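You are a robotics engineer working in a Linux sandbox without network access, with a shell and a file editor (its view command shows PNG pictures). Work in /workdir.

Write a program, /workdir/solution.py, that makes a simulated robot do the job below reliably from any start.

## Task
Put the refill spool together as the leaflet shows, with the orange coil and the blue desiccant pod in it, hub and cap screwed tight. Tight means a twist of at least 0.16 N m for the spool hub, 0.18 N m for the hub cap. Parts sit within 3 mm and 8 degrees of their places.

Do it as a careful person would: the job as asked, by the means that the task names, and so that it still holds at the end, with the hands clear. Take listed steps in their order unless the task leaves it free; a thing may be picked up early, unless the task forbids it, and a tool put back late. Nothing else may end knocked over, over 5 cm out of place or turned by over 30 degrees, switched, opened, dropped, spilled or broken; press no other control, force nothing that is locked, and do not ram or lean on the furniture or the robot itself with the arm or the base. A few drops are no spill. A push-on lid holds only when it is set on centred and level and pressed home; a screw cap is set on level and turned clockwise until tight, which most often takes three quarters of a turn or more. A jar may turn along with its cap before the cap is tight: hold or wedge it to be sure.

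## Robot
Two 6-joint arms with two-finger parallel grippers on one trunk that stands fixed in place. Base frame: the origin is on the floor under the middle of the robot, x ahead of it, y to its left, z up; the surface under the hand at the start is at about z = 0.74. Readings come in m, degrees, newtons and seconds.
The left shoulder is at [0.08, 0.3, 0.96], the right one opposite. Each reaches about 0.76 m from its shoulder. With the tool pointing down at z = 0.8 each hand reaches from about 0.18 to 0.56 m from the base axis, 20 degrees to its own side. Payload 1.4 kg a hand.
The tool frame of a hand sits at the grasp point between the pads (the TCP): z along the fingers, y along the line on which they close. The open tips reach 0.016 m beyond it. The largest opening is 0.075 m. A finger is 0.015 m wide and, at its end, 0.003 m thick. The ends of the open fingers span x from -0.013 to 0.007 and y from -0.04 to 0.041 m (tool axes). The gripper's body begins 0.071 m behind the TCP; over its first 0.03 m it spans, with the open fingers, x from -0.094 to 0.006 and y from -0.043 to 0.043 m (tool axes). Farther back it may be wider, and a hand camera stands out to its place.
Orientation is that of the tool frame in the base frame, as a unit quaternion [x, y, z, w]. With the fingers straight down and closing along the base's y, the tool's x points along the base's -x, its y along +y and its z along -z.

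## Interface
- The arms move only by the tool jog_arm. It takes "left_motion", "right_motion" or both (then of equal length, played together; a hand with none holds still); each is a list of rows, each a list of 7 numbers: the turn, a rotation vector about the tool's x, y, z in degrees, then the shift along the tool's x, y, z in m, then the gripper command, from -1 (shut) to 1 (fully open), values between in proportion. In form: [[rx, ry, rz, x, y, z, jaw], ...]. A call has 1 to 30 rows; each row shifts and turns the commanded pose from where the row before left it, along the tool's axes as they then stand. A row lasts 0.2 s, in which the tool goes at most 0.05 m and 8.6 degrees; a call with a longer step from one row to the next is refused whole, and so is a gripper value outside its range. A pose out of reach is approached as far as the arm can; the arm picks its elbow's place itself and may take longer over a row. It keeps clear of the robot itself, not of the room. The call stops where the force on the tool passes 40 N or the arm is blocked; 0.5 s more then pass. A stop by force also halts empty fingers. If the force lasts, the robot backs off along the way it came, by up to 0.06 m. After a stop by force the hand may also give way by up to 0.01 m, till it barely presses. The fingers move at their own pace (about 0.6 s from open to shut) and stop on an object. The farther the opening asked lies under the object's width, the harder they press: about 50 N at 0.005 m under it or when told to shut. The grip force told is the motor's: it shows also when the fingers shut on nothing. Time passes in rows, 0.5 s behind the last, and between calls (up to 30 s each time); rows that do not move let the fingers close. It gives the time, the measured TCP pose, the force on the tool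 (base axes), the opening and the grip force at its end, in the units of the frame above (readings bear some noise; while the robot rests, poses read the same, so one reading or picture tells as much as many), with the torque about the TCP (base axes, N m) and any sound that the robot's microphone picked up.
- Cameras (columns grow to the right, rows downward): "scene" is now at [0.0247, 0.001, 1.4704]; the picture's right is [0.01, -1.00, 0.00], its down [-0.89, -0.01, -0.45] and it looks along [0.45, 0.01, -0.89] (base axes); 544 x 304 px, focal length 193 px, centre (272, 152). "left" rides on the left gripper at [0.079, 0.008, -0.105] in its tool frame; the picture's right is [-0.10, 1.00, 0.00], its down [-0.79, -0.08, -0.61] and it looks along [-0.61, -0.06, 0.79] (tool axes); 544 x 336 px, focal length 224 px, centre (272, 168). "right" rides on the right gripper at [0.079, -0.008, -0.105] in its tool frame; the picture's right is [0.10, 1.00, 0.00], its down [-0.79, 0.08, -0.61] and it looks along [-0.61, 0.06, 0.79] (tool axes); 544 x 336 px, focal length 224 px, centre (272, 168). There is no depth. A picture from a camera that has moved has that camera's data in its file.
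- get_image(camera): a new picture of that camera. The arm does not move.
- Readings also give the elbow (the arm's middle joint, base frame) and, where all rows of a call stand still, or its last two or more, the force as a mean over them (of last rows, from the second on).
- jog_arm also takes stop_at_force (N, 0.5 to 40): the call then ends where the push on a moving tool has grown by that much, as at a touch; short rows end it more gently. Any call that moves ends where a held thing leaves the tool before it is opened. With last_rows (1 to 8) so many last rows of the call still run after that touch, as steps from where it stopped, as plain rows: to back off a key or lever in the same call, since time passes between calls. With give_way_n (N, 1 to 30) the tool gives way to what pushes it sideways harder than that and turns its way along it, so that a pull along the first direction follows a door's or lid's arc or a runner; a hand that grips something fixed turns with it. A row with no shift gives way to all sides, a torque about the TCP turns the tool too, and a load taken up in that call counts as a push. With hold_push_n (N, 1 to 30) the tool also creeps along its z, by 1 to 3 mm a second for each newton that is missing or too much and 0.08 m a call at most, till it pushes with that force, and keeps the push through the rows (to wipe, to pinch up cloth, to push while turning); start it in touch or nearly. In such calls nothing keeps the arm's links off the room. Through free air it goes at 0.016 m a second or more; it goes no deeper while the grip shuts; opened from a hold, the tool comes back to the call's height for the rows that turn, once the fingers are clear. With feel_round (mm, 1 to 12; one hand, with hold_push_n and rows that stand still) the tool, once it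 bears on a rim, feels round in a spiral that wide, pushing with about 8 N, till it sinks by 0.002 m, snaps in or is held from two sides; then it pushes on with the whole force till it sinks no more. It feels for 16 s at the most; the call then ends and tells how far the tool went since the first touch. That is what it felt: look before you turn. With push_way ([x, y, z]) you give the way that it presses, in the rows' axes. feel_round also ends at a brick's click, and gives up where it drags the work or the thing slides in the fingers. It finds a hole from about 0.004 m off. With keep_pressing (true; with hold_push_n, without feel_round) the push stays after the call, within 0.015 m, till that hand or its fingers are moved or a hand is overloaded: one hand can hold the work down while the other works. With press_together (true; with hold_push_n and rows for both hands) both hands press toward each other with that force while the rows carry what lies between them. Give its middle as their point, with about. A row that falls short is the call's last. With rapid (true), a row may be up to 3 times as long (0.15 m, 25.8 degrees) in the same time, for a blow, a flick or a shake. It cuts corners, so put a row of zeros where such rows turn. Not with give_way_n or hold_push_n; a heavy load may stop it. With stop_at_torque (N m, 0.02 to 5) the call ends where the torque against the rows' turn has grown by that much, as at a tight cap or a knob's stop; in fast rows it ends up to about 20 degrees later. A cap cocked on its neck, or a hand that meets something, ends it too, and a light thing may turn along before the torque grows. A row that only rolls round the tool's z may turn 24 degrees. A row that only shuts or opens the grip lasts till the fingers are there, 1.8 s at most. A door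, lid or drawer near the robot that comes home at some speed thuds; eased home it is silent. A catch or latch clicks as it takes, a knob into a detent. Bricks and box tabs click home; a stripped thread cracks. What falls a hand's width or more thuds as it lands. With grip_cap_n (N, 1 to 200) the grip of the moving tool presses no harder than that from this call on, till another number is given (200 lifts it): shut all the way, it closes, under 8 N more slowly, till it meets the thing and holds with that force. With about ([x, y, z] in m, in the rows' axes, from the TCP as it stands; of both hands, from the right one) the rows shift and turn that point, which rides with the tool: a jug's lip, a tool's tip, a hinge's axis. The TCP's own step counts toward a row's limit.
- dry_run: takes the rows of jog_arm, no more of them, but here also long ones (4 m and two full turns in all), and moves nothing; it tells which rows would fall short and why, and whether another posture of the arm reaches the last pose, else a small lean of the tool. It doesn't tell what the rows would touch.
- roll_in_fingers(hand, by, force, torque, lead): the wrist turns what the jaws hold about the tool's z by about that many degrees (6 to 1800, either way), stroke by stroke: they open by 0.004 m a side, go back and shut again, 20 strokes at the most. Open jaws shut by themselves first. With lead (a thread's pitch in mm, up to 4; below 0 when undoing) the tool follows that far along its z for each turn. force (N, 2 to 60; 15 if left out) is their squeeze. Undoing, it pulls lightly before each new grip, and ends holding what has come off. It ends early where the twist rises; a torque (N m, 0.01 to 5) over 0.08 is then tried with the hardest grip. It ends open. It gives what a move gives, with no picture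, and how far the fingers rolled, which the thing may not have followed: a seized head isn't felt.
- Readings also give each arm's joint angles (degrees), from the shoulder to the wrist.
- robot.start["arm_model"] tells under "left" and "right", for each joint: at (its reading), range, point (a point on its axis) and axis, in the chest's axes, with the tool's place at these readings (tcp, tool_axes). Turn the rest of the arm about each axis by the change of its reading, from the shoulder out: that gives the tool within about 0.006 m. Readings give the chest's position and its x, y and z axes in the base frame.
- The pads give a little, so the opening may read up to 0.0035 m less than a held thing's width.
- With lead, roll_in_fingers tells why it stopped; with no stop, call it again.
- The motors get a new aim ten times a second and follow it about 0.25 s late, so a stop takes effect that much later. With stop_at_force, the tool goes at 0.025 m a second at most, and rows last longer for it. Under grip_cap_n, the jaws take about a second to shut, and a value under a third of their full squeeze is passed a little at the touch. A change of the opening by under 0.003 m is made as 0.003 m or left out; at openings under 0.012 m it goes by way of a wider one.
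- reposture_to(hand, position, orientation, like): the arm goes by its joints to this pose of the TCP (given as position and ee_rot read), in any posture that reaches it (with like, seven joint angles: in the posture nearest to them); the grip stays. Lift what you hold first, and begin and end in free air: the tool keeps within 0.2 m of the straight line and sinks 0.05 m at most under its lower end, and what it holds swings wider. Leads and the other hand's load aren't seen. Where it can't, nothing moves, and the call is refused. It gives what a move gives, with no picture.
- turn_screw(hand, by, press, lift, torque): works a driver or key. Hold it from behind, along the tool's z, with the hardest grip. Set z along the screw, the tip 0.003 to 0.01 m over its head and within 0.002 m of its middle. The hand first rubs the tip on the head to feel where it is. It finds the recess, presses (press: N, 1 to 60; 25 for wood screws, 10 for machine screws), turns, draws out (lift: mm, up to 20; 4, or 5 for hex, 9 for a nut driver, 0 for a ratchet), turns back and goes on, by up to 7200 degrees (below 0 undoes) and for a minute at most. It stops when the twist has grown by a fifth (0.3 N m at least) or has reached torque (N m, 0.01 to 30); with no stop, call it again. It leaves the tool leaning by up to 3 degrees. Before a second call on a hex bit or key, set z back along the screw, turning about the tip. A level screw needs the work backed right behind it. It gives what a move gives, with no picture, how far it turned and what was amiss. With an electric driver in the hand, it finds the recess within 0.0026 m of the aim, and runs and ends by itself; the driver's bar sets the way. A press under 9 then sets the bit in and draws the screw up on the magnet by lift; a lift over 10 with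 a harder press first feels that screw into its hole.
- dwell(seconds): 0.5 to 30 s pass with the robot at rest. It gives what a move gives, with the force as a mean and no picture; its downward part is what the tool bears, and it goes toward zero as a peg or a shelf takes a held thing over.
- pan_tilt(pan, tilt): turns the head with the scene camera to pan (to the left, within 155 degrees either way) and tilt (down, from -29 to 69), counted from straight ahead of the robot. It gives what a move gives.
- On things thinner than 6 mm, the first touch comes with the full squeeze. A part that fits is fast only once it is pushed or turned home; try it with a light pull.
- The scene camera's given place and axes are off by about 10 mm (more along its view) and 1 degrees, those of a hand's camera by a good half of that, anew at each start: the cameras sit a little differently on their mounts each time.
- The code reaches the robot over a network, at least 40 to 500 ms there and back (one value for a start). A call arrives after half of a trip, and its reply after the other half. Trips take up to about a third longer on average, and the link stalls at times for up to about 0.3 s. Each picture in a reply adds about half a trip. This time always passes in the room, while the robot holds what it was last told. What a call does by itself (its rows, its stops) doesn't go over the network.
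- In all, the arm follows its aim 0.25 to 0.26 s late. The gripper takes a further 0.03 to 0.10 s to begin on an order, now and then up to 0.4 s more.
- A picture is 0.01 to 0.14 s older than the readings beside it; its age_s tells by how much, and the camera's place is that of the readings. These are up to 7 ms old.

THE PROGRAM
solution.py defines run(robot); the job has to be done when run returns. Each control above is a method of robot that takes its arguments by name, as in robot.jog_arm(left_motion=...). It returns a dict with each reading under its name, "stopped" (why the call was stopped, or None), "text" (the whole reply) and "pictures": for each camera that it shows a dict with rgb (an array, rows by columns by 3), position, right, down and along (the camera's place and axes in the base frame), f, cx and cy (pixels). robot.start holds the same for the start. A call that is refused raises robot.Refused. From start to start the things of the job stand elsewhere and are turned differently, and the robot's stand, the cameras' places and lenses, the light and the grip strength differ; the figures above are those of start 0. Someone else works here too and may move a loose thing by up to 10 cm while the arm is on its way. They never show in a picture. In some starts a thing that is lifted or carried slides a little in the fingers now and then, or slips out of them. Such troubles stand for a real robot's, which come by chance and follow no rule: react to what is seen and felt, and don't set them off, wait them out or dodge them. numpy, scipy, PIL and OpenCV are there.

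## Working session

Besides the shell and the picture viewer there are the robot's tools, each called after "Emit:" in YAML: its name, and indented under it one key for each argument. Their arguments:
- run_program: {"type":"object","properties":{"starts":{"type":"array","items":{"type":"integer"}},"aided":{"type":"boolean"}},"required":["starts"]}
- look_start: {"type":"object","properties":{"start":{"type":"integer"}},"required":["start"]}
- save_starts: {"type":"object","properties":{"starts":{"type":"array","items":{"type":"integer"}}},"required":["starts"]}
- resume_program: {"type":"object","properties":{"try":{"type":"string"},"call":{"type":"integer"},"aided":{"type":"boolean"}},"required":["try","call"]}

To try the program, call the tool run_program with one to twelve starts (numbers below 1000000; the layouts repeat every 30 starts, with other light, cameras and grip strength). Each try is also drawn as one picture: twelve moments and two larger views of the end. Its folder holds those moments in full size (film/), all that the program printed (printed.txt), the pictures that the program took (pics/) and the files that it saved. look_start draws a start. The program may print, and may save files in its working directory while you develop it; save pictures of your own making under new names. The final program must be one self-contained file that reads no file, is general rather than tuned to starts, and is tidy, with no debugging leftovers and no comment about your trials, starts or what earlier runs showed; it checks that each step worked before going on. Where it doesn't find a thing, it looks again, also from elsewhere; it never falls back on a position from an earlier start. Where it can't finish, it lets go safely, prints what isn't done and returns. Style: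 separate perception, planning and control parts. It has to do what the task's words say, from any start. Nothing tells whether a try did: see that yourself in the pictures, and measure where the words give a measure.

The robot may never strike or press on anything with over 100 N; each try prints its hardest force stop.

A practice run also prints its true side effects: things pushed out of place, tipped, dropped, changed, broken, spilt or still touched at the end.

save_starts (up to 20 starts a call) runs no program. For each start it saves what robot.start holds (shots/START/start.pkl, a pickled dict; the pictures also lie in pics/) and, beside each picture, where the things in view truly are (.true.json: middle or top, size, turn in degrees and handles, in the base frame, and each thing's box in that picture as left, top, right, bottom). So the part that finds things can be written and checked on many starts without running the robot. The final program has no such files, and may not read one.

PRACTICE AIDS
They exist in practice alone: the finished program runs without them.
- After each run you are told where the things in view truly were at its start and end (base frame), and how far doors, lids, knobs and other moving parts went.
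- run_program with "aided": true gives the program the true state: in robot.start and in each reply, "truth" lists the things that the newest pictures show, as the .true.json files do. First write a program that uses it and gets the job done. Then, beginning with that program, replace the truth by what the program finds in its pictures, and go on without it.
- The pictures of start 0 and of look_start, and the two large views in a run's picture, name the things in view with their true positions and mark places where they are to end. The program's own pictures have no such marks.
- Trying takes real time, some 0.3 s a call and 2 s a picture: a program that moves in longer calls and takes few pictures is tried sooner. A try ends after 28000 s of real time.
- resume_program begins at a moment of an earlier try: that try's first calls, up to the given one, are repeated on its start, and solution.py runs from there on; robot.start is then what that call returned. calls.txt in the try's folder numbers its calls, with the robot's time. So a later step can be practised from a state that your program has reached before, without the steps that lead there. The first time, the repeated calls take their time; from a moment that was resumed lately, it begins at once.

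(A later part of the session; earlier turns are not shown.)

```bash
cd /workdir && sed -n 520,1000p solution.py
```

```text
    normals[ahead & ~dark] *= -1
    keep = ((ahead != astern) | dark) & (spots[:, 2] > 0.03) & view.shows(pixels)
    points, spots, pixels, normals, dark = (values[keep] for values in (points, spots, pixels, normals, dark))
    outside, inside = (np.array([np.full(len(points), 9.0)] + [seen_depths(view, *other, pixels + k * normals)
                                                               for other in others.items()]) for k in (1.5, -1.5))
    behind = [WHITE] + [SHAPES[other].colour for other in others] + [BLACK]
    channels = np.array([contrast_channel(shape.colour, b) for b in behind])[np.where(dark, -1, outside.argmin(axis=0))]
    keep = (np.minimum(inside, outside).min(axis=0) > spots[:, 2] - 0.003) & channels.any(axis=1)
    return points[keep], pixels[keep], normals[keep], channels[keep]


def trace(view, name, guess, spread, others, reaches=NEAR):
    """Fit a part's outline to a picture, starting from a guess that may be off by spread."""
    others = {other: pose for other, pose in others.items() if other != name}
    x, eye = np.zeros(5), inverse(view.pose)
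    for reach in reaches:
        points, pixels, normals, channels = silhouette(view, name, nudged(guess, x), others)
        if len(points) < 12:
            return None
        offsets, contrast = find_edges(view.layers, pixels, normals, channels, reach)
        found, good = pixels + offsets[:, None] * normals, contrast > 0.25
        if good.sum() < 10:
            return None

        def residuals(pose):
            return ((view.pixels(carry(eye @ pose, points)) - found) * normals).sum(axis=1)[good]

        x = robust_fit(lambda y: residuals(nudged(guess, y)), x, np.asarray(spread), 0.3 * reach, 2)
    pose = nudged(guess, x)
    miss, slope = jacobian(lambda y: residuals(nudged(pose, y)), np.zeros(5))
    table = np.linalg.qr(np.column_stack([slope, miss]) / np.hypot(0.7, 1.5 * miss)[:, None], mode="r")
    count = int((abs(miss) < 1).sum())
    return Sighting(name, view, pose, count / len(points), count, table[:5, :5], table[:5, 5])


def softened(sighting, shift, tilt):
    """The same sighting, trusted only as far as its camera's pose is known."""
    lever = (inverse(sighting.pose) @ sighting.view.pose)[:3, 3]
    wobble = np.zeros((5, 6))
    wobble[:3, :3] = shift * np.eye(3)
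    wobble[:3, 3:] = tilt * np.cross(np.eye(3), lever)
    wobble[3:, 3:5] = tilt * np.eye(2)
    noise = sighting.slope @ wobble
    whitener = np.linalg.inv(np.linalg.cholesky(np.eye(5) + noise @ noise.T))
    return sighting._replace(slope=whitener @ sighting.slope, miss=whitener @ sighting.miss)


def misfit(sighting, pose):
    return sighting.slope @ offset_between(sighting.pose, pose) + sighting.miss


class Chart:
    """A map of the table top from the head camera: where parts may be, and what else stands there."""

    CELL, DEPTH, WIDTH = 0.004, 0.74, 1.24
    X, Y = np.mgrid[0.1:0.95:CELL, -0.68:0.68:CELL]

    def __init__(self, view, poses):
        light = cv2.GaussianBlur(view.rgb.mean(axis=2), (0, 0), 1.0)
        plain = view.tones["table"] & (np.hypot(*np.gradient(light)) < 0.022)
        plain = ndimage.binary_opening(self.flatten(view, plain, TABLE)[0] > 0.5, self.disc(0.02))
        among_parts = abs(self.X - np.median([pose[0, 3] for pose in poses.values()])) < 0.03
        bare = ndimage.binary_propagation(plain & among_parts & (abs(self.Y) < 0.5), mask=plain)
        if not bare.any():
            raise Trouble("the table does not show")
        top = self.hull(bare)
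        pixels = view.project(np.dstack([self.X, self.Y, np.full(self.X.shape, TABLE)])).reshape(-1, 2)
        parts = np.any([np.isfinite(seen_depths(view, *item, pixels)) for item in poses.items()], axis=0)
        parts = ndimage.binary_dilation(parts.reshape(self.X.shape), self.disc(0.025))
        labels, _ = ndimage.label(ndimage.binary_opening(top & ~bare & ~parts, self.disc(0.03)))
        things = np.zeros(top.shape, bool)
        for label in np.unique(labels[(self.X > 0.8) & (labels > 0)]):
            things |= self.hull(labels == label)
        self.field = (ndimage.binary_dilation(top, self.disc(0.04)) & ~ndimage.binary_erosion(things, self.disc(0.02))
                      & (self.X < self.DEPTH) & (abs(self.Y) < self.WIDTH / 2))
        self.room = self.CELL * ndimage.distance_transform_edt(np.pad(top & ~things, 1))[1:-1, 1:-1]
        self.clearance = self.CELL * (ndimage.distance_transform_edt(~things) - ndimage.distance_transform_edt(things))

    @classmethod
    def disc(cls, radius):
        reach = int(radius / cls.CELL)
        return np.hypot(*np.mgrid[-reach:reach + 1, -reach:reach + 1]) * cls.CELL <= radius

    @classmethod
    def around(cls, place, radius):
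        return np.hypot(cls.X - place[0], cls.Y - place[1]) < radius

    @staticmethod
    def hull(layer):
        cells = np.argwhere(layer)[:, ::-1].astype(np.int32)
        return cv2.fillConvexPoly(np.zeros(layer.shape, np.uint8), cv2.convexHull(cells), 1) > 0

    @classmethod
    def flatten(cls, view, image, z):
        """A picture laid on a level plane, and where the camera sees that plane."""
        pixels = view.project(np.dstack([cls.X, cls.Y, np.full(cls.X.shape, z)])).clip(-10, 5000)
        shown = view.shows(pixels, 1).astype(np.float32)
        return sample(image.astype(np.float32), pixels) * shown, shown

    @classmethod
    def at(cls, layer, points):
        index = ((np.asarray(points)[..., :2] - (cls.X[0, 0], cls.Y[0, 0])) / cls.CELL).round().astype(int)
        index = np.clip(index, 0, np.array(cls.X.shape) - 1)
        return layer[index[..., 0], index[..., 1]]


def blobs(view, name, field, level=TABLE, count=2, propped=False):
    """The likeliest places of a part on the table, by its colour and size.

    Of the wide parts, those with a bore show the table in it, unless they are propped up over their shadow.
    """
    shape, radius = SHAPES[name], max(radius_of(name), 0.018)
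    z = level + min(shape.height / 2, 0.022) * (shape.colour != BLACK)
    (tone, shown), (table, _) = (Chart.flatten(view, view.tones[key], z) for key in (name, "table"))

    def share(layer, inner, outer):
        kernel = Chart.disc(outer).astype(np.float32)
        kernel -= np.pad(Chart.disc(inner), int(outer / Chart.CELL) - int(inner / Chart.CELL))
        sums = [cv2.filter2D(a, -1, kernel / kernel.sum(), borderType=cv2.BORDER_CONSTANT) for a in (layer, shown)]
        return sums[0] / np.maximum(sums[1], 0.3)

    wide, ring = radius > 0.05, (radius + 0.008, radius + 0.022)
    score = share(tone, 0.026 * wide, radius) - 0.6 * share(tone, *ring) - 0.4 * (1 - share(table, *ring))
    if wide and not propped:
        score -= 0.4 * abs(share(tone, 0, 0.013) - (shape.bore == 0))
    score *= field
    places = []
    while len(places) < count and score.max() > 0.35:
        best = np.unravel_index(score.argmax(), score.shape)
        place, value = np.array([Chart.X[best], Chart.Y[best]]), float(score[best])
        score[Chart.around(place, radius + 0.015)] = 0
        if name == "pod":
            seed, near = ((tone > 0.5) & Chart.around(place, distance) for distance in (0.01, 0.07))
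            patch = ndimage.binary_propagation(seed, mask=near)
            place = np.array([Chart.X[patch].mean(), Chart.Y[patch].mean()]) if patch.any() else place
        places.append((place, value))
    return places


def survey(view, names, field):
    """Rough places of parts in a wide view; no two of them get the same spot."""
    options = sorted(((score, name, place) for name in names for place, score in blobs(view, name, field)),
                     key=lambda option: -option[0])
    places = {}
    for score, name, place in options:
        taken = any(np.linalg.norm(place - spot) < max(radius_of(name), radius_of(other), 0.025)
                    for other, spot in places.items())
        if score > 0.45 and name not in places and not taken:
            places[name] = place
    return places


def spread_on_table(pose, slack=0.015, depth=0.002, tilt=0.5 * DEG):
    """How far the pose of a part that rests on the table may be off."""
    if abs(pose[2, 2]) > 0.7:
        return np.array([slack, slack, depth, tilt, tilt])
    return np.array([depth, slack, slack, 20 * DEG, tilt])


def search(view, name, field, others, depth=0.002, tilt=0.5 * DEG, level=TABLE):
    """Find a part anywhere on a level in a picture, standing, tipped or on its side."""
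    best, propped = None, tilt > 5 * DEG
    for place, score in blobs(view, name, field, level, propped=propped):
        guesses = [standing(place, level)]
        if name in ROLLERS:
            guesses += [raised(lying(name, place, yaw), level - TABLE) for yaw in np.arange(0, 180, 30) * DEG]
        if propped:
            guesses += [guesses[0] @ frame(about(2, yaw) @ about(0, 2 * tilt)) for yaw in np.arange(0, 360, 60) * DEG]
        for guess in guesses:
            reach = np.clip(0.012 * view.focal / np.linalg.norm(guess[:3, 3] - view.pose[:3, 3]), 3, 16)
            sighting = trace(view, name, guess, spread_on_table(guess, 0.015, depth, tilt), others,
                             (reach, reach, 0.3 * reach + 2, 3, 2, 2))
            if sighting and sighting.support > 0.5:
                merit = score + sighting.support
                if best is None or merit > best[0]:
                    best = merit, sighting


def is_clear(sighting, support=0.7, count=25):
    return sighting is not None and sighting.support >= support and sighting.count >= count


def is_sure(sighting):
    """Whether a sighting counts without a guess to back it: most of an outline, or much of a long one."""
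    return is_clear(sighting) or is_clear(sighting, 0.55, 90)


def lowest_point(name, pose):
    drop = SHAPES[name].height / 2 * abs(pose[2, 2]) + radius_of(name) * np.sin(tilt_of(pose))
    return middle_of(name, pose)[2] - drop


def is_propped(name, pose):
    """Whether a part rests on something else than the bare table."""
    return abs(np.sin(2 * tilt_of(pose))) > 0.1 or lowest_point(name, pose) > TABLE + 0.006


def search_all(view, name, field, others):
    """Find a loose part on the table, or else propped up on other parts."""
    flat = search(view, name, field, others)
    if is_clear(flat, 0.85):
        return flat
    crowded = np.any([Chart.around(middle_of(other, pose), extent_of(name) + extent_of(other))
                      for other, pose in others.items() if other != name], axis=0)
    propped = [search(view, name, field & crowded, others, 0.012, 10 * DEG, TABLE + height) for height in (0.012, 0.04)]
    least = 0.1 + flat.support if flat else 0
    propped = [sighting for sighting in propped if is_sure(sighting) and sighting.support >= least
               and -0.006 < lowest_point(name, sighting.pose) - TABLE < 0.075]
    return max(propped, key=lambda sighting: sighting.support, default=flat)


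def overlap(view, name, pose, others):
    """How well the patch of a part's colour covers what would show of it at a pose, from 0 to 1."""
    pixels = view.project(middle_of(name, pose)[None]).round() + np.mgrid[-70:71, -70:71].reshape(2, -1).T
    pixels = pixels[view.shows(pixels)]
    hidden = np.min([seen_depths(view, *other, pixels) for other in others.items()], axis=0)
    expected = seen_depths(view, name, pose, pixels) < hidden
    seen = view.tones[name][pixels[:, 1].astype(int), pixels[:, 0].astype(int)]
    return (expected & seen).sum() / max((expected | seen).sum(), 50)


def flank_profile(view, image, name, pose, heights):
    """The mean of a picture along the rings of a part's flank at these heights."""
    eye = (inverse(pose) @ view.pose)[:3, 3]
    turns = about(2, np.arctan2(eye[1], eye[0]) + np.linspace(-50, 50, 21) * DEG)
    points = (turns @ (0.98 * radius_of(name), 0, 0))[:, None] + np.outer(heights, UP)
    pixels = view.project(carry(pose, points.reshape(-1, 3))).reshape(len(turns), -1, 2)
    shown = view.shows(pixels).all(axis=1)
    return sample(image, pixels)[shown].mean(axis=0) if shown.sum() > 5 else None


def top_mark(view, name, pose):
    """How plainly the top of a pose looks like the part's top, or None if it is out of view.

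    The hub's neck has thread lines, and the pod's windows keep farther from its top.
    """
    if name == "pod":
        profile = flank_profile(view, view.blueness, name, pose, SHAPES[name].height - np.arange(0.008, 0.012, 0.0005))
        return None if profile is None else np.exp(20 * profile.mean())
    light = np.log(view.rgb.mean(axis=2) + 0.05)
    profile = flank_profile(view, light, name, pose, SHAPES[name].height - np.arange(0.002, 0.014, 0.00025))
    return None if profile is None else (profile - ndimage.gaussian_filter1d(profile, 4, mode="nearest"))[5:-3].std()


def calibrate(models, shots, places):
    """Fit the arms' errors and the parts' places to sightings: (side, joints, mount, sighting)."""
    sides, names = list(models), list(places)
    shots = [(*shot[:3], softened(shot[3], 0.0005, 0.15 * DEG)) for shot in shots]
    spread = np.concatenate([ArmModel.SPREAD] * len(sides) + [np.full(2 * len(names), 0.03)])
    middle = np.concatenate([np.zeros(18 * len(sides))] + [places[name] for name in names])

    def unpack(x):
        errors, spots = np.split(middle + x * spread, [18 * len(sides)])
        return ({side: ArmModel(models[side].kinematics, e) for side, e in zip(sides, errors.reshape(-1, 18))},
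                dict(zip(names, spots.reshape(-1, 2))))

    def residuals(x):
        fitted, spots = unpack(x)
        return np.concatenate([
            misfit(s, s.view.pose @ inverse(fitted[side].forward(q) @ mount) @ standing(spots[s.name]))
            for side, q, mount, s in shots])

    x = np.concatenate([models[side].errors for side in sides] + [places[name] for name in names])
    x = (x - middle) / spread
    for tolerance in (30, 10, 4, 3):
        miss, slope = jacobian(residuals, x, 1e-4)
        weights = np.repeat(1 / (1 + (miss.reshape(-1, 5) ** 2).sum(axis=1) / tolerance ** 2), 5)
        x -= np.linalg.solve(slope.T @ (slope * weights[:, None]) + np.eye(len(x)), slope.T @ (weights * miss) + x)
    return unpack(x)


def hand_view(picture, tool, mount, gap):
    """The view of a hand's camera, with the gripper masked out."""
    profile = np.vstack([FINGER_EDGE, FINGER_ROOT])
    covered = [finger_points(profile, gap, side) for side in (-1, 1)] + [GRIPPER_FRONT]
    return View(picture, tool @ mount, [carry(inverse(mount), points) for points in covered])


# ======================================================================================
# Planning
# ======================================================================================

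# How a part is taken: how far the finger tips reach below its top, how far from its axis,
# the least and most width between the pads, the opening beforehand and the squeeze in newtons.
Grip = namedtuple("Grip", "depth offset least most opening force")
GRIPS = {
    "base": Grip(0.007, 0, 0.025, 0.042, 0.054, 40),
    "coil": Grip(0.016, 0.0385, 0.032, 0.044, 0.056, 40),
    "hub": Grip(0.015, 0, 0.034, 0.046, 0.062, 60),
    "pod": Grip(0.009, 0, 0.022, 0.034, 0.048, 12),
    "flange": Grip(0.0065, 0, 0.045, 0.057, 0.069, 30),
    "cap": Grip(0.013, 0, 0.043, 0.055, 0.070, 60),
}
END_GRIPS = {"hub": Grip(0.02, 0, 0.048, 0.06, 0.075, 30), "pod": Grip(0.02, 0, 0.044, 0.056, 0.072, 12)}
TIP, PAD = 0.0157, 0.006
CAMERA = np.array([0.079, 0, -0.105])
TOP_LEANS = np.array([5, 10, 15, 20, 25, 30, 35, 40]) * DEG
SIDE_LEANS = np.array([-50, -45, 50]) * DEG
FLAT_LEANS = np.array([-50, -55, -60, -70, -80, 100, 110, 120, 130, -130]) * DEG
SPARE_LEANS = np.array([60, 70, 80, -100, -110, -120]) * DEG
SPINS = frame(about(2, np.arange(0, 360, 10) * DEG))
SCREW_LEANS = np.array([10, 15, 20]) * DEG
PRESSED = (-0.025, 0, -0.03)  # where the motors aim, from the tool, under a firm push

Transfer = namedtuple("Transfer", "cost side hold pick place target")


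def hand_points(gap):
    """Points on the fingers and on the rest of the hand, in the tool frame."""
    finger = np.array([(5, 2, 16), (-5, 2, 16), (6, 6, 3), (-17, 3, 2), (6, 8, -10), (-12, 8, -12), (-31, 3, -13),
                       (6, 15, -30), (-20, 12, -30), (-45, 4, -28), (6, 24, -50), (-30, 22, -50), (-65, 8, -50)]) / 1000
    body = np.mgrid[-0.094:0.006:5j, -0.05:0.05:5j, -0.071:-0.071:1j].reshape(3, -1).T
    camera = np.mgrid[0.057:0.101:2j, -0.028:0.028:3j, -0.127:-0.085:2j].reshape(3, -1).T
    wrist = np.mgrid[-0.094:0.0:2j, -0.04:0.04:2j, -0.2:-0.1:2j].reshape(3, -1).T
    return np.vstack([finger_points(finger, gap, side) for side in (-1, 1)]), np.vstack([body, camera, wrist])


def part_points(name):
    rim = about(2, np.arange(12) * 30 * DEG) @ (radius_of(name), 0, 0)
    return np.vstack([rim, rim + SHAPES[name].steps[0][2] * UP])


def distance_to(points, name, pose):
    local = carry(inverse(pose), points)
    out = np.hypot(local[..., 0], local[..., 1])
    return np.min([np.hypot(np.maximum(out - radius, 0), np.maximum(abs(local[..., 2] - (low + high) / 2)
                                                                    - (high - low) / 2, 0))
                   for radius, low, high in SHAPES[name].steps], axis=0)


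def walls_of(name):
    """A part that is taken by its wall may be taken to either side of its axis."""
    return (1, -1) if GRIPS[name].offset else (1,)


def hold_for(name, lean, wall=1):
    """A part's pose in the tool frame when the hand leans this much against its axis."""
    grip, height = GRIPS[name], SHAPES[name].height
    level, reach = (height - grip.depth, TIP) if abs(lean) < 44 * DEG else (0.66 * height, PAD)
    return frame(position=(0, 0, reach)) @ inverse(frame(tool_axes(0, lean), (0, wall * grip.offset, level)))


def holds_for(name, start, target, top_leans):
    """The holds with which a part may be taken from one pose to another, and their extra costs."""
    upright = [pose[2, 2] > 0.7 for pose in (start, target)]
    if all(upright):
        return [(hold_for(name, lean, wall), 4 * abs(lean - 17 * DEG))
                for lean, wall in product(top_leans, walls_of(name))]
    if any(upright):
        return [(hold_for(name, lean), 0) for lean in SIDE_LEANS]
    by_ends = frame(about(0, np.pi / 2), (0, SHAPES[name].height / 2, PAD))
    return ([(hold_for(name, lean), 0) for lean in FLAT_LEANS] + [(hold_for(name, lean), 1) for lean in SPARE_LEANS]
            + [(hold, 3) for hold in (by_ends, reversed_part(name, by_ends))])


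def grip_for(name, hold):
    return END_GRIPS[name] if abs(hold[1, 2]) > 0.7 else GRIPS[name]


def backed_off(tool, height=0.035, back=0.05):
    """The pose from which the hand's camera looks at what the hand is about to take."""
    return shifted(tool, height * UP - back * tool[..., :3, 2])


class Planner:
    """Chooses arms, grips, spots and ways, from the chart and the parts' poses.

    Grips like those of transfers that have just been given up cost more.
    """

    def __init__(self, models, chart, poses, given_up=()):
        self.models, self.chart, self.poses, self.given_up = models, chart, poses, given_up

    def room(self, points, skip=()):
        """How far sets of points keep from the parts and from the tall things on the table."""
        room = Chart.at(self.chart.clearance, points) + 0.25 * np.minimum(points[..., 2] - TABLE, 0.25) - 0.008
        for name, pose in self.poses.items():
            if name not in skip:
                room = np.minimum(room, distance_to(points, name, pose))
        return room.min(axis=-1)

    def hand_room(self, tools, gap, skip=()):
        """The hand's clearance; its fingers may come near the table and the skipped parts."""
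        fingers, rest = (carry(tools, points) for points in hand_points(gap))
        return np.min([self.room(fingers, skip) - 0.002, fingers[..., 2].min(axis=-1) - TABLE + 0.008,
                       self.room(rest, skip) - 0.005, rest[..., 2].min(axis=-1) - TABLE - 0.008], axis=0)

    def strain(self, side, tools, gap, skip=()):
        """How awkward it is to work at these tool poses; infinite where it can't be done."""
        model = self.models[side]
        margin = np.min([model.margin(t) for t in (tools, raised(tools, 0.08), backed_off(tools))], axis=0)
        cost = np.full(margin.shape, np.inf)
        within = margin > 1.5 * DEG
        if within.any():
            room, q = self.hand_room(tools[within], gap, skip), model.backward(tools[within])
            cost[within] = (np.where(room > 0, 3 * np.maximum(0, 1 - room / 0.01), np.inf)
                            + 3 * np.maximum(0, 1 - margin[within] / (12 * DEG))
                            + 0.3 * abs(q[:, 5]) + 0.5 * abs(q[:, 4]))
        return cost

    def tool_for(self, side, name, hold, poses, skip=()):
        """For each of a part's poses, the least strain and the tool pose that has it."""
        tools = poses[:, None] @ SPINS @ inverse(hold)
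        level = (abs(tools[..., 2, 1]) < 0.1) | (abs(poses[:, None, 2, 2]) > 0.7)
        level &= tools[..., 2, 2] < -0.4
        cost = np.full(level.shape, np.inf)
        cost[level] = self.strain(side, tools[level], grip_for(name, hold).opening, (name, *skip))
        if grip_for(name, hold) is not GRIPS[name]:
            cost += 3 * abs(tools[..., 2, 0] + 0.25)
        best = cost.argmin(axis=1)
        return cost.min(axis=1), tools[np.arange(len(poses)), best]

    def transfer(self, name, start, targets, penalties=0, sides=SIDES, skip=(), top_leans=TOP_LEANS):
        """The easiest way for one hand to take a part and set it at one of the targets."""
        best = None
        for side, (hold, extra) in product(sides, holds_for(name, start, targets[0], top_leans)):
            (taking,), (pick,) = self.tool_for(side, name, hold, start[None])
            failures = sum(plan.side == side and apart(plan.hold, hold)[1] < 12 * DEG for plan in self.given_up)
            taking += extra + 2 * failures
            if np.isfinite(taking) and (best is None or taking < best.cost):
                setting, places = self.tool_for(side, name, hold, targets, skip)
                costs = taking + setting + penalties
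                index = costs.argmin()
                if np.isfinite(costs[index]) and (best is None or costs[index] < best.cost):
                    best = Transfer(costs[index], side, hold, pick, places[index], targets[index])
        return best

    def ease_of_taking(self, name, poses, leans, sides, skip=()):
        """For each of a part's poses, the least strain with which a hand takes it from there."""
        return np.min([self.tool_for(side, name, hold_for(name, lean, wall), poses, skip)[0]
                       + 2 * (abs(lean) > 26 * DEG)
                       for side, lean, wall in product(sides, leans, walls_of(name))], axis=0)

    def approach(self, name, goal, sides, skip, leans, used=()):
        """A move on the table that brings a part closer to standing ready for an arm that gets to its goal.

        Places that have been used for this already cost more.
        """
        start = self.poses[name]
        sides = [side for side in sides if np.isfinite(self.ease_of_taking(name, goal[None], leans, [side], skip)[0])]
        places, spare = self.spots(name)
        if not sides or not len(places):
            return None
        crowding = 2 * np.maximum(0, 1 - spare / 0.04) + 2 * np.linalg.norm(places - goal[:2, 3], axis=1)
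        crowding += 3 * sum(np.linalg.norm(places - place, axis=1) < 0.05 for place in used)
        targets = np.array([standing(place) for place in places])
        ease = self.ease_of_taking(name, targets, leans[1::2], sides)
        plan = self.transfer(name, start, targets, crowding + ease)
        if name not in ROLLERS or tilt_of(start) < 45 * DEG or (plan and plan.cost < 6):
            return plan
        targets = np.array([lying(name, place, yaw) for place in places for yaw in np.arange(0, 360, 30) * DEG])
        costs = np.repeat(crowding + np.minimum(ease, 3), 12)
        costs += 2 * self.ease_of_taking(name, targets, SIDE_LEANS, SIDES)
        usable = np.isfinite(costs)
        turned = usable.any() and self.transfer(name, start, targets[usable], costs[usable] + 2)
        return min((option for option in (plan, turned) if option), key=lambda option: option.cost, default=None)

    def resting_place(self, side, name, hold, near):
        """The easiest pose on the table for a held part, and the tool pose for it."""
        places, spare = self.spots(name, 0.012)
        costs = 2 * np.maximum(0, 1 - spare / 0.04) + 5 * np.linalg.norm(places - near, axis=1)
        targets = [(cost, standing(place)) for cost, place in zip(costs, places)]
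        if name in ROLLERS:
            targets += [(costs[i] + 3, lying(name, places[i], yaw))
                        for i in np.argsort(costs)[:20] for yaw in np.arange(0, 360, 30) * DEG]
        if targets:
            strains, tools = self.tool_for(side, name, hold, np.array([target for _, target in targets]))
            best = (strains + [cost for cost, _ in targets]).argmin()
            if np.isfinite(strains[best]):
                return targets[best][1], tools[best]
        raise Trouble(f"there is no place to put the {name} down")

    def stroke(self, side, name, pose, hold, skip):
        """The longest clockwise turn that a hand can give a part: its first pose and its angle."""
        model = self.models[side]
        tools = pose @ SPINS @ inverse(hold)
        rolls = model.backward(tools)[:, 5]
        tools, rolls = tools[np.argsort(-rolls)], -np.sort(-rolls)
        free = (abs(rolls) < 100 * DEG) & (model.margin(tools) > 3 * DEG) & (model.margin(raised(tools, 0.04)) > 0)
        free &= body_room(shifted(tools, PRESSED)) > 0
```

```bash
cd /workdir && sed -n 1000,1500p solution.py
```

```text
        free &= body_room(shifted(tools, PRESSED)) > 0
        free &= self.hand_room(tools, GRIPS[name].opening, (name, *skip)) > 0.005
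        runs, count = ndimage.label(free)
        if not count:
            return tools[0], 0.0
        longest = runs == np.bincount(runs)[1:].argmax() + 1
        return tools[longest][0], (longest.sum() - 1) * 10 * DEG

    def screwing_strain(self, side, place):
        """How awkward it is for an arm to turn the hub and the cap at a place."""
        pose, hold = standing(place, TABLE + 0.01), hold_for("hub", SCREW_LEANS[1])
        first, angle = self.stroke(side, "hub", pose, hold, SHAPES)
        if angle < 90 * DEG:
            return np.inf
        return 2 * (190 * DEG - angle) + 3 * max(0, 1 - self.models[side].margin(first) / (15 * DEG))

    def building_spots(self):
        """Places to build the spool on and their costs; the first is where the base lies."""
        places, spare = self.spots("base", 0.008)
        places, spare = np.vstack([self.poses["base"][:2, 3], places]), np.append(0.03, spare)
        strains = np.sort([[self.screwing_strain(side, place) for side in SIDES] for place in places])
        costs = strains[:, 0] + 0.5 * np.minimum(strains[:, 1], 5) + 2 * np.maximum(0, 1 - spare / 0.03)
        return np.array([standing(place) for place in places]), costs + 4 * np.maximum(0, abs(places[:, 1]) - 0.15)

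    def spots(self, name, gap=0.03):
        """Places on the table that have room for a part, and how much they have to spare."""
        places = np.mgrid[0.28:0.62:0.03, -0.48:0.49:0.04].reshape(2, -1).T
        spare = Chart.at(self.chart.room, places) - 0.01
        for other, pose in self.poses.items():
            if other != name:
                distances = np.linalg.norm(places - middle_of(other, pose)[:2], axis=1)
                spare = np.minimum(spare, distances - extent_of(other))
        spare -= extent_of(name) + gap
        return places[spare > 0], spare[spare > 0]

    def way(self, side, start, goal, gap, held=None):
        """Poses from start to goal over everything on the table; held is (name, hold)."""
        model = self.models[side]
        points = np.vstack(hand_points(gap) + ((carry(held[1], part_points(held[0])),) if held else ()))

        def lifted(pose, height):
            return raised(pose, max(0, TABLE + height - carry(pose, points)[:, 2].min()))

        def leg(a, b):
            first, last = model.backward(a), model.backward(b)
            shares = np.linspace(0, 1, int(max(np.abs(last - first).max() / (6 * DEG), apart(a, b)[0] / 0.03)) + 2)[1:]
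            swung = model.forward(first + np.outer(shares, last - first))
            straight = frame(swung[:, :3, :3], a[:3, 3] + np.outer(shares, b[:3, 3] - a[:3, 3]))
            return list(np.where((model.margin(straight) > 0)[:, None, None], straight, swung))

        ways = []
        for height, pull in [(0.03, 0), (0.06, 0)] * bool(held) + [(0.085, 0), (0.085, 0.06), (0.085, 0.12)]:
            up, over = lifted(start, height), lifted(goal, height)
            stops = [up, over] if not pull else [up] + [self._pulled(model, p, pull) for p in (up, over)] + [over]
            poses = [lifted(pose, height) for a, b in zip(stops, stops[1:]) for pose in leg(a, b)]
            room = self.room(carry(np.array(poses), points))
            wanted = min(room[0], room[-1], 0.02) if height > 0.08 else 0.024
            lacking = min(room.min() - wanted, body_room(np.array(poses)).min(), 0)
            ways.append((lacking - 0.01 * pull, leg(start, up) + poses + leg(over, goal)))
            if ways[-1][0] > -0.004:
                return ways[-1][1]
        return max(ways[-3:], key=lambda way: way[0])[1]

    @staticmethod
    def _pulled(model, pose, distance):
        pulled = shifted(pose, (-distance, 0, 0.5 * distance))
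        return pulled if model.margin(pulled) > 0 else pose

    def viewpoints(self, side, point, distances, yaws=np.arange(-100, 101, 20), leans=(-10, 0, 10, 20, 30, 40)):
        """Reachable, clear tool poses whose camera has a point well in view."""
        model = self.models[side]
        yaws, leans, distances = np.array(list(product(yaws, leans, distances))).T
        axes = tool_axes(model.heading(point) + yaws * DEG, leans * DEG)
        tools = frame(axes, point - distances[:, None] * axes[:, :, 2])
        tools = tools[model.margin(tools) > 4 * DEG]
        return tools[self.hand_room(tools, 0.075) > 0.012] if len(tools) else tools

    def close_view(self, point, distance, slant, across):
        """The arm and tool pose that best show a point, at a slant from above and square to a direction."""
        options = []
        for side in SIDES:
            tools = self.viewpoints(side, point, (distance, 1.25 * distance))
            if len(tools):
                q, sights = self.models[side].backward(tools), carry(tools, CAMERA[None])[:, 0] - point
                costs = (3 * abs(unit(sights) @ across) + 2 * abs(np.arccos(unit(sights)[:, 2]) - slant)
                         + 8 * np.linalg.norm(sights, axis=1) + abs(q) @ (0.3, 0, 0, 0, 0.3, 0.2))
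                options.append((costs.min(), side, tools[costs.argmin()]))
        if not options:
            raise OutOfReach("no hand gets near enough to look")
        return min(options, key=lambda option: option[0])[1:]

    def beside(self, side, tool):
        """A pose next to a tool pose, from which the camera sees past a wide part in the hand."""
        tools = shifted(tool, np.outer((0.12, -0.12), tool[:3, 1]) + 0.01 * UP)
        merits = np.minimum(self.models[side].margin(tools), 5 * DEG) + np.minimum(self.hand_room(tools, 0.13), 0.03)
        return tools[(merits + 0.01 * SIGN[side] * tools[:, 1, 3]).argmax()]

    def calibration_views(self, side, names, count=9):
        """Views of the wide parts that differ most in the arm's joints."""
        tools = np.vstack([self.viewpoints(side, middle_of(name, self.poses[name]), (0.14, 0.2, 0.28))
                           for name in names])
        tools = tools[(tools[:, 2, 3] > TABLE + 0.115) & (tools[:, 0, 3] > 0.25)]
        tools = tools[(self.hand_room(tools, 0.075) > 0.045) & (tools[:, 1, 3] * SIGN[side] > -0.12)]
        if not len(tools):
            return []
        joints = self.models[side].backward(tools) * [1.5, 1.5, 1.5, 1, 1, 0.7]
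        distance, chosen = np.linalg.norm(joints - joints.mean(axis=0), axis=1), []
        for _ in range(count):
            chosen.append(distance.argmax())
            gaps = np.linalg.norm(joints - joints[chosen[-1]], axis=1)
            distance = gaps if len(chosen) == 1 else np.minimum(distance, gaps)
        return [tools[i] for i in sorted(set(chosen), key=lambda i: joints[i, 5] * SIGN[side])]


def parked(side):
    return frame(tool_axes(SIGN[side] * 45 * DEG, 0), (0.25, SIGN[side] * 0.52, 0.96))


# ======================================================================================
# Control
# ======================================================================================

class Link:
    """The connection to the robot; it keeps the newest readings and the commanded poses."""

    def __init__(self, robot):
        self.robot, self.readings = robot, robot.start
        self.aims = {side: self.pose(side) for side in SIDES}

    def call(self, name, **arguments):
        try:
            reply = getattr(self.robot, name)(**arguments)
        except self.robot.Refused as refusal:
            raise Trouble(f"{name} was refused: {refusal}") from refusal
        if "left_position" in reply:
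            self.readings = reply
        return reply

    def picture(self, camera):
        return self.call("get_image", camera=camera)["pictures"][camera]

    def pose(self, side):
        return frame(Rotation.from_quat(self.readings[side + "_ee_rot"]).as_matrix(), self.readings[side + "_position"])

    def jog(self, side, goals, jaw, **options):
        """Command one arm through poses, one row each or more for long steps."""
        poses = [self.aims[side]]
        for goal in goals:
            start, (distance, angle) = poses[-1], apart(poses[-1], goal)
            count = int(max(distance / 0.045, angle / (8 * DEG))) + 1
            poses += [blend(start, goal, i / count) for i in range(1, count + 1)]
        for first in range(0, len(poses) - 1, 30):
            part = np.array(poses[first:first + 31])
            steps = inverse(part[:-1]) @ part[1:]
            rows = np.column_stack([turn_of(steps[:, :3, :3]) / DEG, steps[:, :3, 3], np.full(len(steps), jaw)])
            reply = self.call("jog_arm", **{side + "_motion": rows.tolist()}, **options)
            self.aims[side] = part[-1]
            if reply["stopped"] or "out of reach" in reply["text"]:
                for either in SIDES:
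                    self.aims[either] = self.pose(either)
                    self.resync(either)
                raise Trouble(f"the {side} arm was {reply['stopped'] or 'at the end of its reach'}")

    def resync(self, side):
        """The robot's aim creeps away from the one kept here; set both to where the arm is."""
        pose, readings = self.pose(side), self.readings
        with suppress(Trouble):
            self.call("reposture_to", hand=side, position=readings[side + "_position"],
                      orientation=readings[side + "_ee_rot"], like=readings[side + "_joint angles"])
            self.aims[side] = pose


class Arm:
    """One arm with its hand and camera.

    The joints are springs with friction. The motors' aim is kept here, and is set beyond the
    goal by the lag that friction causes and by the stretch that a wanted force needs.
    """

    STIFFNESS = np.array([80.0, 80.0, 80.0, 10.0, 10.0, 10.0])
    LAG = np.array([[0.38, 1.2, 0.5, 0.5, 0.5, 0.55], [0.38, 1.5, 0.8, 0.8, 0.55, 0.6]]) * DEG
    FULL_GAP = 0.075

    def __init__(self, link, side):
        self.link, self.side = link, side
        start = link.robot.start
        self.kinematics = Kinematics(start["arm_model"][side], np.round(start["chest position"], 3))
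        self.model = ArmModel(self.kinematics)
        self.given_mount = inverse(link.pose(side)) @ given_pose(start["pictures"][side])
        self.mount = self.given_mount
        self.lag = self.LAG.copy()
        self.opening = self.FULL_GAP
        self.held = self.hold = None
        self.weight = 0.0

    # ---- readings

    def joints(self):
        return self.kinematics.backward(self.link.pose(self.side))

    def aim(self):
        return self.kinematics.backward(self.link.aims[self.side])

    def pose(self):
        return self.model.forward(self.joints())

    def gap(self):
        return self.link.readings[self.side + "_finger_gap"]

    def is_holding(self):
        return self.held is not None and self.spans(grip_for(self.held, self.hold))

    def spans(self, grip):
        return grip.least < self.gap() < grip.most

    def part_pose(self):
        return self.pose() @ self.hold

    def snapshot(self):
        """A picture of the hand's camera with the joint angles at which it was taken."""
        picture = self.link.picture(self.side)
        return picture, self.kinematics.backward(given_pose(picture) @ inverse(self.given_mount))

    def view_of(self, picture, q):
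        return hand_view(picture, self.model.forward(q), self.mount, self.gap())

    def look(self):
        return self.view_of(*self.snapshot())

    # ---- aims

    def play(self, aims, **options):
        """Send the motors through these joint aims."""
        jaw = np.clip(2 * self.opening / self.FULL_GAP - 1, -1, 1)
        aims = np.clip(aims, *(self.kinematics.limits + [DEG, -DEG]).T)
        self.link.jog(self.side, self.kinematics.forward(aims), jaw, **options)

    def bearing(self, q, press=0.0):
        """The aim at which the joints rest at q, with the load in the hand and a downward push."""
        tool = self.kinematics.forward(q)
        point = middle_of(self.held, tool @ self.hold) if self.held else tool[:3, 3]
        return q + self.kinematics.joint_torques(q, point, (self.weight - press) * UP) / self.STIFFNESS

    def lead(self, way):
        """How far the aims must run ahead of joints that are to move this way."""
        return np.clip(way / (0.1 * DEG), -1, 1) * np.where(way > 0, *self.lag)

    def follow(self, poses, press=0.0, learn=False):
        """Take the tool through poses, let the joints come to rest and ease off the lead."""
        path = np.vstack([self.joints(), self.model.backward(np.array(poses))])
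        ways = np.diff(path, axis=0) * min(len(poses), 4)
        aims = [self.bearing(q, press) + self.lead(way) for q, way in zip(path[1:], ways)]
        first = [self.bearing(path[0], press) + 0.7 * self.lead(ways[0])] * (len(poses) > 1)
        self.play(first + aims + aims[-1:] * 2 + [self.bearing(path[-1], press)])
        if learn:
            short = path[-1] - self.joints()
            self.lag += 0.35 * np.array([short * (ways[-1] > 0.1 * DEG), -short * (ways[-1] < -0.1 * DEG)])
            self.lag = np.clip(self.lag, 0.3 * self.LAG, 2 * self.LAG)

    def slide(self, goal, step=0.008, press=0.0, learn=False):
        """Move the tool along a straight line."""
        start = self.pose()
        distance, angle = apart(start, goal)
        count = int(max(distance, angle * 0.2) / step) + 1
        self.follow([blend(start, goal, i / count) for i in range(1, count + 1)], press, learn)

    def settle(self, goal, point=(0, 0, TIP), within=0.0005, tries=6):
        """Creep up on a goal until a point of the tool is this near to it, seen from above."""
        point = np.array([point], float)
        wanted = carry(goal, point)[0]
        shares, ways = np.zeros(6), np.zeros(6)
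        for _ in range(tries):
            q, pose = self.joints(), self.pose()
            error = wanted - carry(pose, point)[0]
            near = abs(error[2]) < 0.0015 and apart(pose, goal)[1] < 0.7 * DEG
            if near and np.hypot(*error[:2]) < within:
                break
            way = self.model.backward(goal) - q
            if near and np.hypot(*error[:2]) < 0.002:
                slope = jacobian(lambda x: carry(self.model.forward(x), point)[0, :2], q)[1]
                way = np.r_[0, 0, 0, np.linalg.solve(slope[:, 3:5], error[:2]), 0]  # the wrist's finer steps
            way *= abs(way) > np.array([0.04, 0.07, 0.07, 0.07, 0.07, 0.2]) * DEG
            shares = np.where(way * ways > 0, shares + 0.18, 0.8)
            ways = way
            self.play([self.bearing(q + way) + shares * self.lead(10 * way)] * 3 + [self.bearing(q + way)])
        return wanted - carry(self.pose(), point)[0]

    def bear_down(self, *forces):
        """Change the push on what the tool rests on, step by step so that none acts sideways."""
        for force in forces:
            self.play([self.bearing(self.joints(), force)] * 2)

    def orbit(self, centre, angles):
        """The tool's poses on its way round the upright line through a point."""
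        return frame(about(2, angles), centre) @ shifted(self.pose(), -centre)

    def twist(self, press):
        """The clockwise torque on the held part, friction included, by the wrist's lag and as read."""
        q = self.joints()
        way = (self.model.backward(self.orbit(self.part_pose()[:3, 3], -0.01)) - q) / 0.01
        torques = self.STIFFNESS * (self.aim() - self.bearing(q, press))
        return (torques[3:] @ way[3:] + self.link.readings[self.side + "_wrist_torque"][2]) / 2

    # ---- fingers

    def set_opening(self, opening, **options):
        self.opening = opening
        self.play([self.aim()] * 2, **options)

    def shut(self, force):
        self.set_opening(0, grip_cap_n=force)


# ======================================================================================
# The job
# ======================================================================================

WIDE = ("base", "coil", "flange")
SCREWED = ("hub", "cap")
WEIGHTS = {"base": 0.4, "coil": 2.0, "hub": 0.3, "pod": 0.2, "flange": 0.4, "cap": 0.1}
SEATS = {"base": 0.0, "coil": 0.0037, "hub": 0.008, "pod": 0.017, "flange": 0.038, "cap": 0.050}

# How a part gets past a rim of the stack: that rim's height, the radius of the part's own edge,
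# whether this edge goes into the rim (1) or round it (-1), and how low the hand takes the part.
Fit = namedtuple("Fit", "rim radius sense rest")
FITS = {"hub": Fit(0.038, 0.0203, 1, 0.012), "pod": Fit(0.062, 0.014, 1, 0.025),
        "flange": Fit(0.062, 0.0208, -1, 0.038), "cap": Fit(0.062, 0.0205, -1, 0.054)}
HOOK_TILT, HOOK_DIP = 15 * DEG, 0.0045
LIGHT_PRESS, MIDDLE_PRESS, FIRM_PRESS = 13.0, 19.0, 27.0
USUAL_TWIST = 0.08  # N m that the joints' friction shows as while a part runs freely
BINDING_TWIST, TIGHT_TWIST, MOST_TWIST = 0.14, 0.24, 0.4  # N m beyond that
LEAST_TURN = 560 * DEG  # the threads are two turns long; a part that binds much sooner is not home


def spun_like(pose, hold, like):
    """The tool pose for a hold on a part at this pose, spun about its axis to be most like another."""
    local = inverse(pose) @ like @ hold
    spin = np.arctan2(local[1, 0] - local[0, 1], local[0, 0] + local[1, 1])
    return pose @ frame(about(2, spin)) @ inverse(hold)


class Workshop:
    """The robot at its table: it gets about, and keeps track of where the parts are."""

    def __init__(self, robot):
        self.link = Link(robot)
        self.arms = {side: Arm(self.link, side) for side in SIDES}
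        self.poses, self.chart, self.head_error = {}, None, np.zeros(3)
        self.stack, self.unsure, self.given_up = [], {"hub"}, []
        self.rise = 0.0  # how much higher than it is the stack last seemed to a hand

    @property
    def planner(self):
        return Planner({side: arm.model for side, arm in self.arms.items()}, self.chart, self.poses, self.given_up)

    # ---- getting about

    def go(self, arm, goal):
        """Take one arm to a tool pose, with the other out of its way."""
        self.park(side for side in SIDES if side != arm.side)
        self.travel(arm, goal)

    def travel(self, arm, goal):
        self.link.resync(arm.side)
        held = (arm.held, arm.hold) if arm.held else None
        way = self.planner.way(arm.side, arm.pose(), goal, arm.gap(), held)
        arm.follow(way[:-1] + [blend(way[-2], goal, 0.6), goal])

    def park(self, sides=SIDES):
        for side in sides:
            arm = self.arms[side]
            if apart(arm.pose(), parked(side))[0] > 0.05:
                if self.chart:
                    self.travel(arm, parked(side))
                else:
                    arm.slide(parked(side), 0.03)

    def view_from(self, point, distance, slant=25 * DEG, across=np.zeros(3)):
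        """Take an empty hand to where its camera shows a point well."""
        side, tool = self.planner.close_view(point, distance, slant, across)
        self.arms[side].opening = Arm.FULL_GAP
        self.go(self.arms[side], tool)
        return self.arms[side]

    # ---- the first look round

    def head_view(self, picture):
        return View(picture, shifted(given_pose(picture), self.head_error))

    def prepare(self):
        """Map the table and calibrate the arms and their cameras on the wide parts."""
        self.park()
        places = {}
        for pan, tilt in ((0, 56), (0, 50), (10, 60), (-10, 60)):
            self.link.call("pan_tilt", pan=pan, tilt=tilt)
            picture = self.link.picture("scene")
            places.update(survey(self.head_view(picture), SHAPES, (Chart.X < 0.85) & (abs(Chart.Y) < 0.58)))
            if len(places) == len(SHAPES):
                break
        if sum(name in places for name in WIDE) < 2:
            raise Trouble("the parts are not on the table")
        self.poses.update({name: standing(place) for name, place in places.items()})
        self.chart = Chart(self.head_view(picture), self.poses)
        spots = self.calibrate_arms()
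        error = np.median([spots[name] - places[name] for name in spots], axis=0)
        self.head_error[:2] += error
        self.poses.update({name: standing(spots.get(name, place + error)) for name, place in places.items()})
        self.chart = Chart(self.head_view(picture), self.poses)

    def calibrate_arms(self):
        """Fit each arm's errors to its camera's views of the wide parts; gives the places of those."""
        names = [name for name in WIDE if name in self.poses]
        pictures = []
        for side, arm in self.arms.items():
            own = []
            for tool in self.planner.calibration_views(side, names):
                self.go(arm, tool)
                own.append(arm.snapshot())
            arm.mount = fit_mount([picture for picture, _ in own], arm.gap(), arm.given_mount)
            pictures += [(arm, *shot) for shot in own]
        places = {name: self.poses[name][:2, 3] for name in names}
        for rough in (True, False):
            shots = []
            for (arm, picture, q), name in product(pictures, names):
                view = arm.view_of(picture, q)
                others = {**self.poses, **{other: standing(place) for other, place in places.items()}}
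                if rough:
                    sighting = search(view, name, Chart.around(places[name], 0.085), {}, 0.025, 4 * DEG)
                else:
                    spread = spread_on_table(others[name], 0.003, 0.003, DEG)
                    sighting = trace(view, name, others[name], spread, others, (5, 3, 2, 2))
                if is_clear(sighting, count=60):
                    shots.append((arm.side, q, arm.mount, sighting))
            models, places = calibrate(self.planner.models, shots, places)
            for side, model in models.items():
                self.arms[side].model = model
        return places

    def take_stock(self, lost=None):
        """Follow up with the head camera on loose parts that have been moved a little, or on a lost one."""
        self.park()
        view, field = self.head_view(self.link.picture("scene")), self.chart.field
        if self.stack:
            field = field & ~Chart.around(self.poses["base"][:2, 3], 0.05)
        loose = [name for name in SHAPES if name not in self.stack]
        for name, place in survey(view, loose, field).items():
            was = middle_of(name, self.poses[name])[:2] if name in self.poses else None
            if was is None or ((name == lost or np.linalg.norm(place - was) < 0.14)
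                               and all(np.linalg.norm(spot - was) > 0.03 for spot, _ in blobs(view, name, field))):
                self.poses[name] = standing(place)
                self.unsure |= {name} & set(ROLLERS)

    # ---- loose parts

    def surroundings(self, arm, view):
        """The poses of all parts at the moment of a view, the one in the hand included."""
        held = {arm.held: view.pose @ inverse(arm.mount) @ arm.hold} if arm.held else {}
        return {**self.poses, **held}

    def sight(self, arm, view, name):
        """See a part about where it is thought to be."""
        guess = self.poses[name]
        loose = (0.004, 3 * DEG) if name not in self.stack and is_propped(name, guess) else (0.0015, 0.3 * DEG)
        sighting = trace(view, name, guess, spread_on_table(guess, 0.004, *loose), self.surroundings(arm, view))
        return sighting if is_clear(sighting, 0.62) else None

    def is_the_base(self, sighting):
        """Whether what seems to be the flange is the rim of the base, which has the same size and colour."""
        return (sighting.name == "flange" and "base" in self.stack
                and all(abs(sighting.pose - self.poses["base"])[:3, 3] < (0.03, 0.03, 0.012)))

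    def spot(self, arm, name):
        """Look for a loose part from where the hand is, and note its pose if it shows."""
        view = arm.look()
        sighting = name in self.poses and name not in self.unsure and self.sight(arm, view, name)
        if not sighting or self.is_the_base(sighting):
            sighting = search_all(view, name, self.chart.field, self.surroundings(arm, view))
            if not is_sure(sighting) or self.is_the_base(sighting):
                return None
            if name == "hub" or (name == "pod" and tilt_of(sighting.pose) > 45 * DEG):
                self.unsure.add(name)
        self.poses[name] = sighting.pose
        return view

    def find(self, name):
        """Find a loose part: where it was, where the head camera sees it, or anywhere on the table."""
        def shows_at(point, distance):
            """A part that shows far from the point looked at counts only if it shows from near, too."""
            with suppress(OutOfReach):
                for _ in range(2):
                    if not self.spot(self.view_from(point, distance), name):
                        break
                    point, aimed = middle_of(name, self.poses[name]), point
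                    if np.linalg.norm(point - aimed) < 0.12:
                        return True
            return False

        if name in self.poses and shows_at(middle_of(name, self.poses[name]), 0.2):
            return
        self.take_stock(name)
        points = [middle_of(other, self.poses[other]) for other in (name, "base") if other in self.poses]
```

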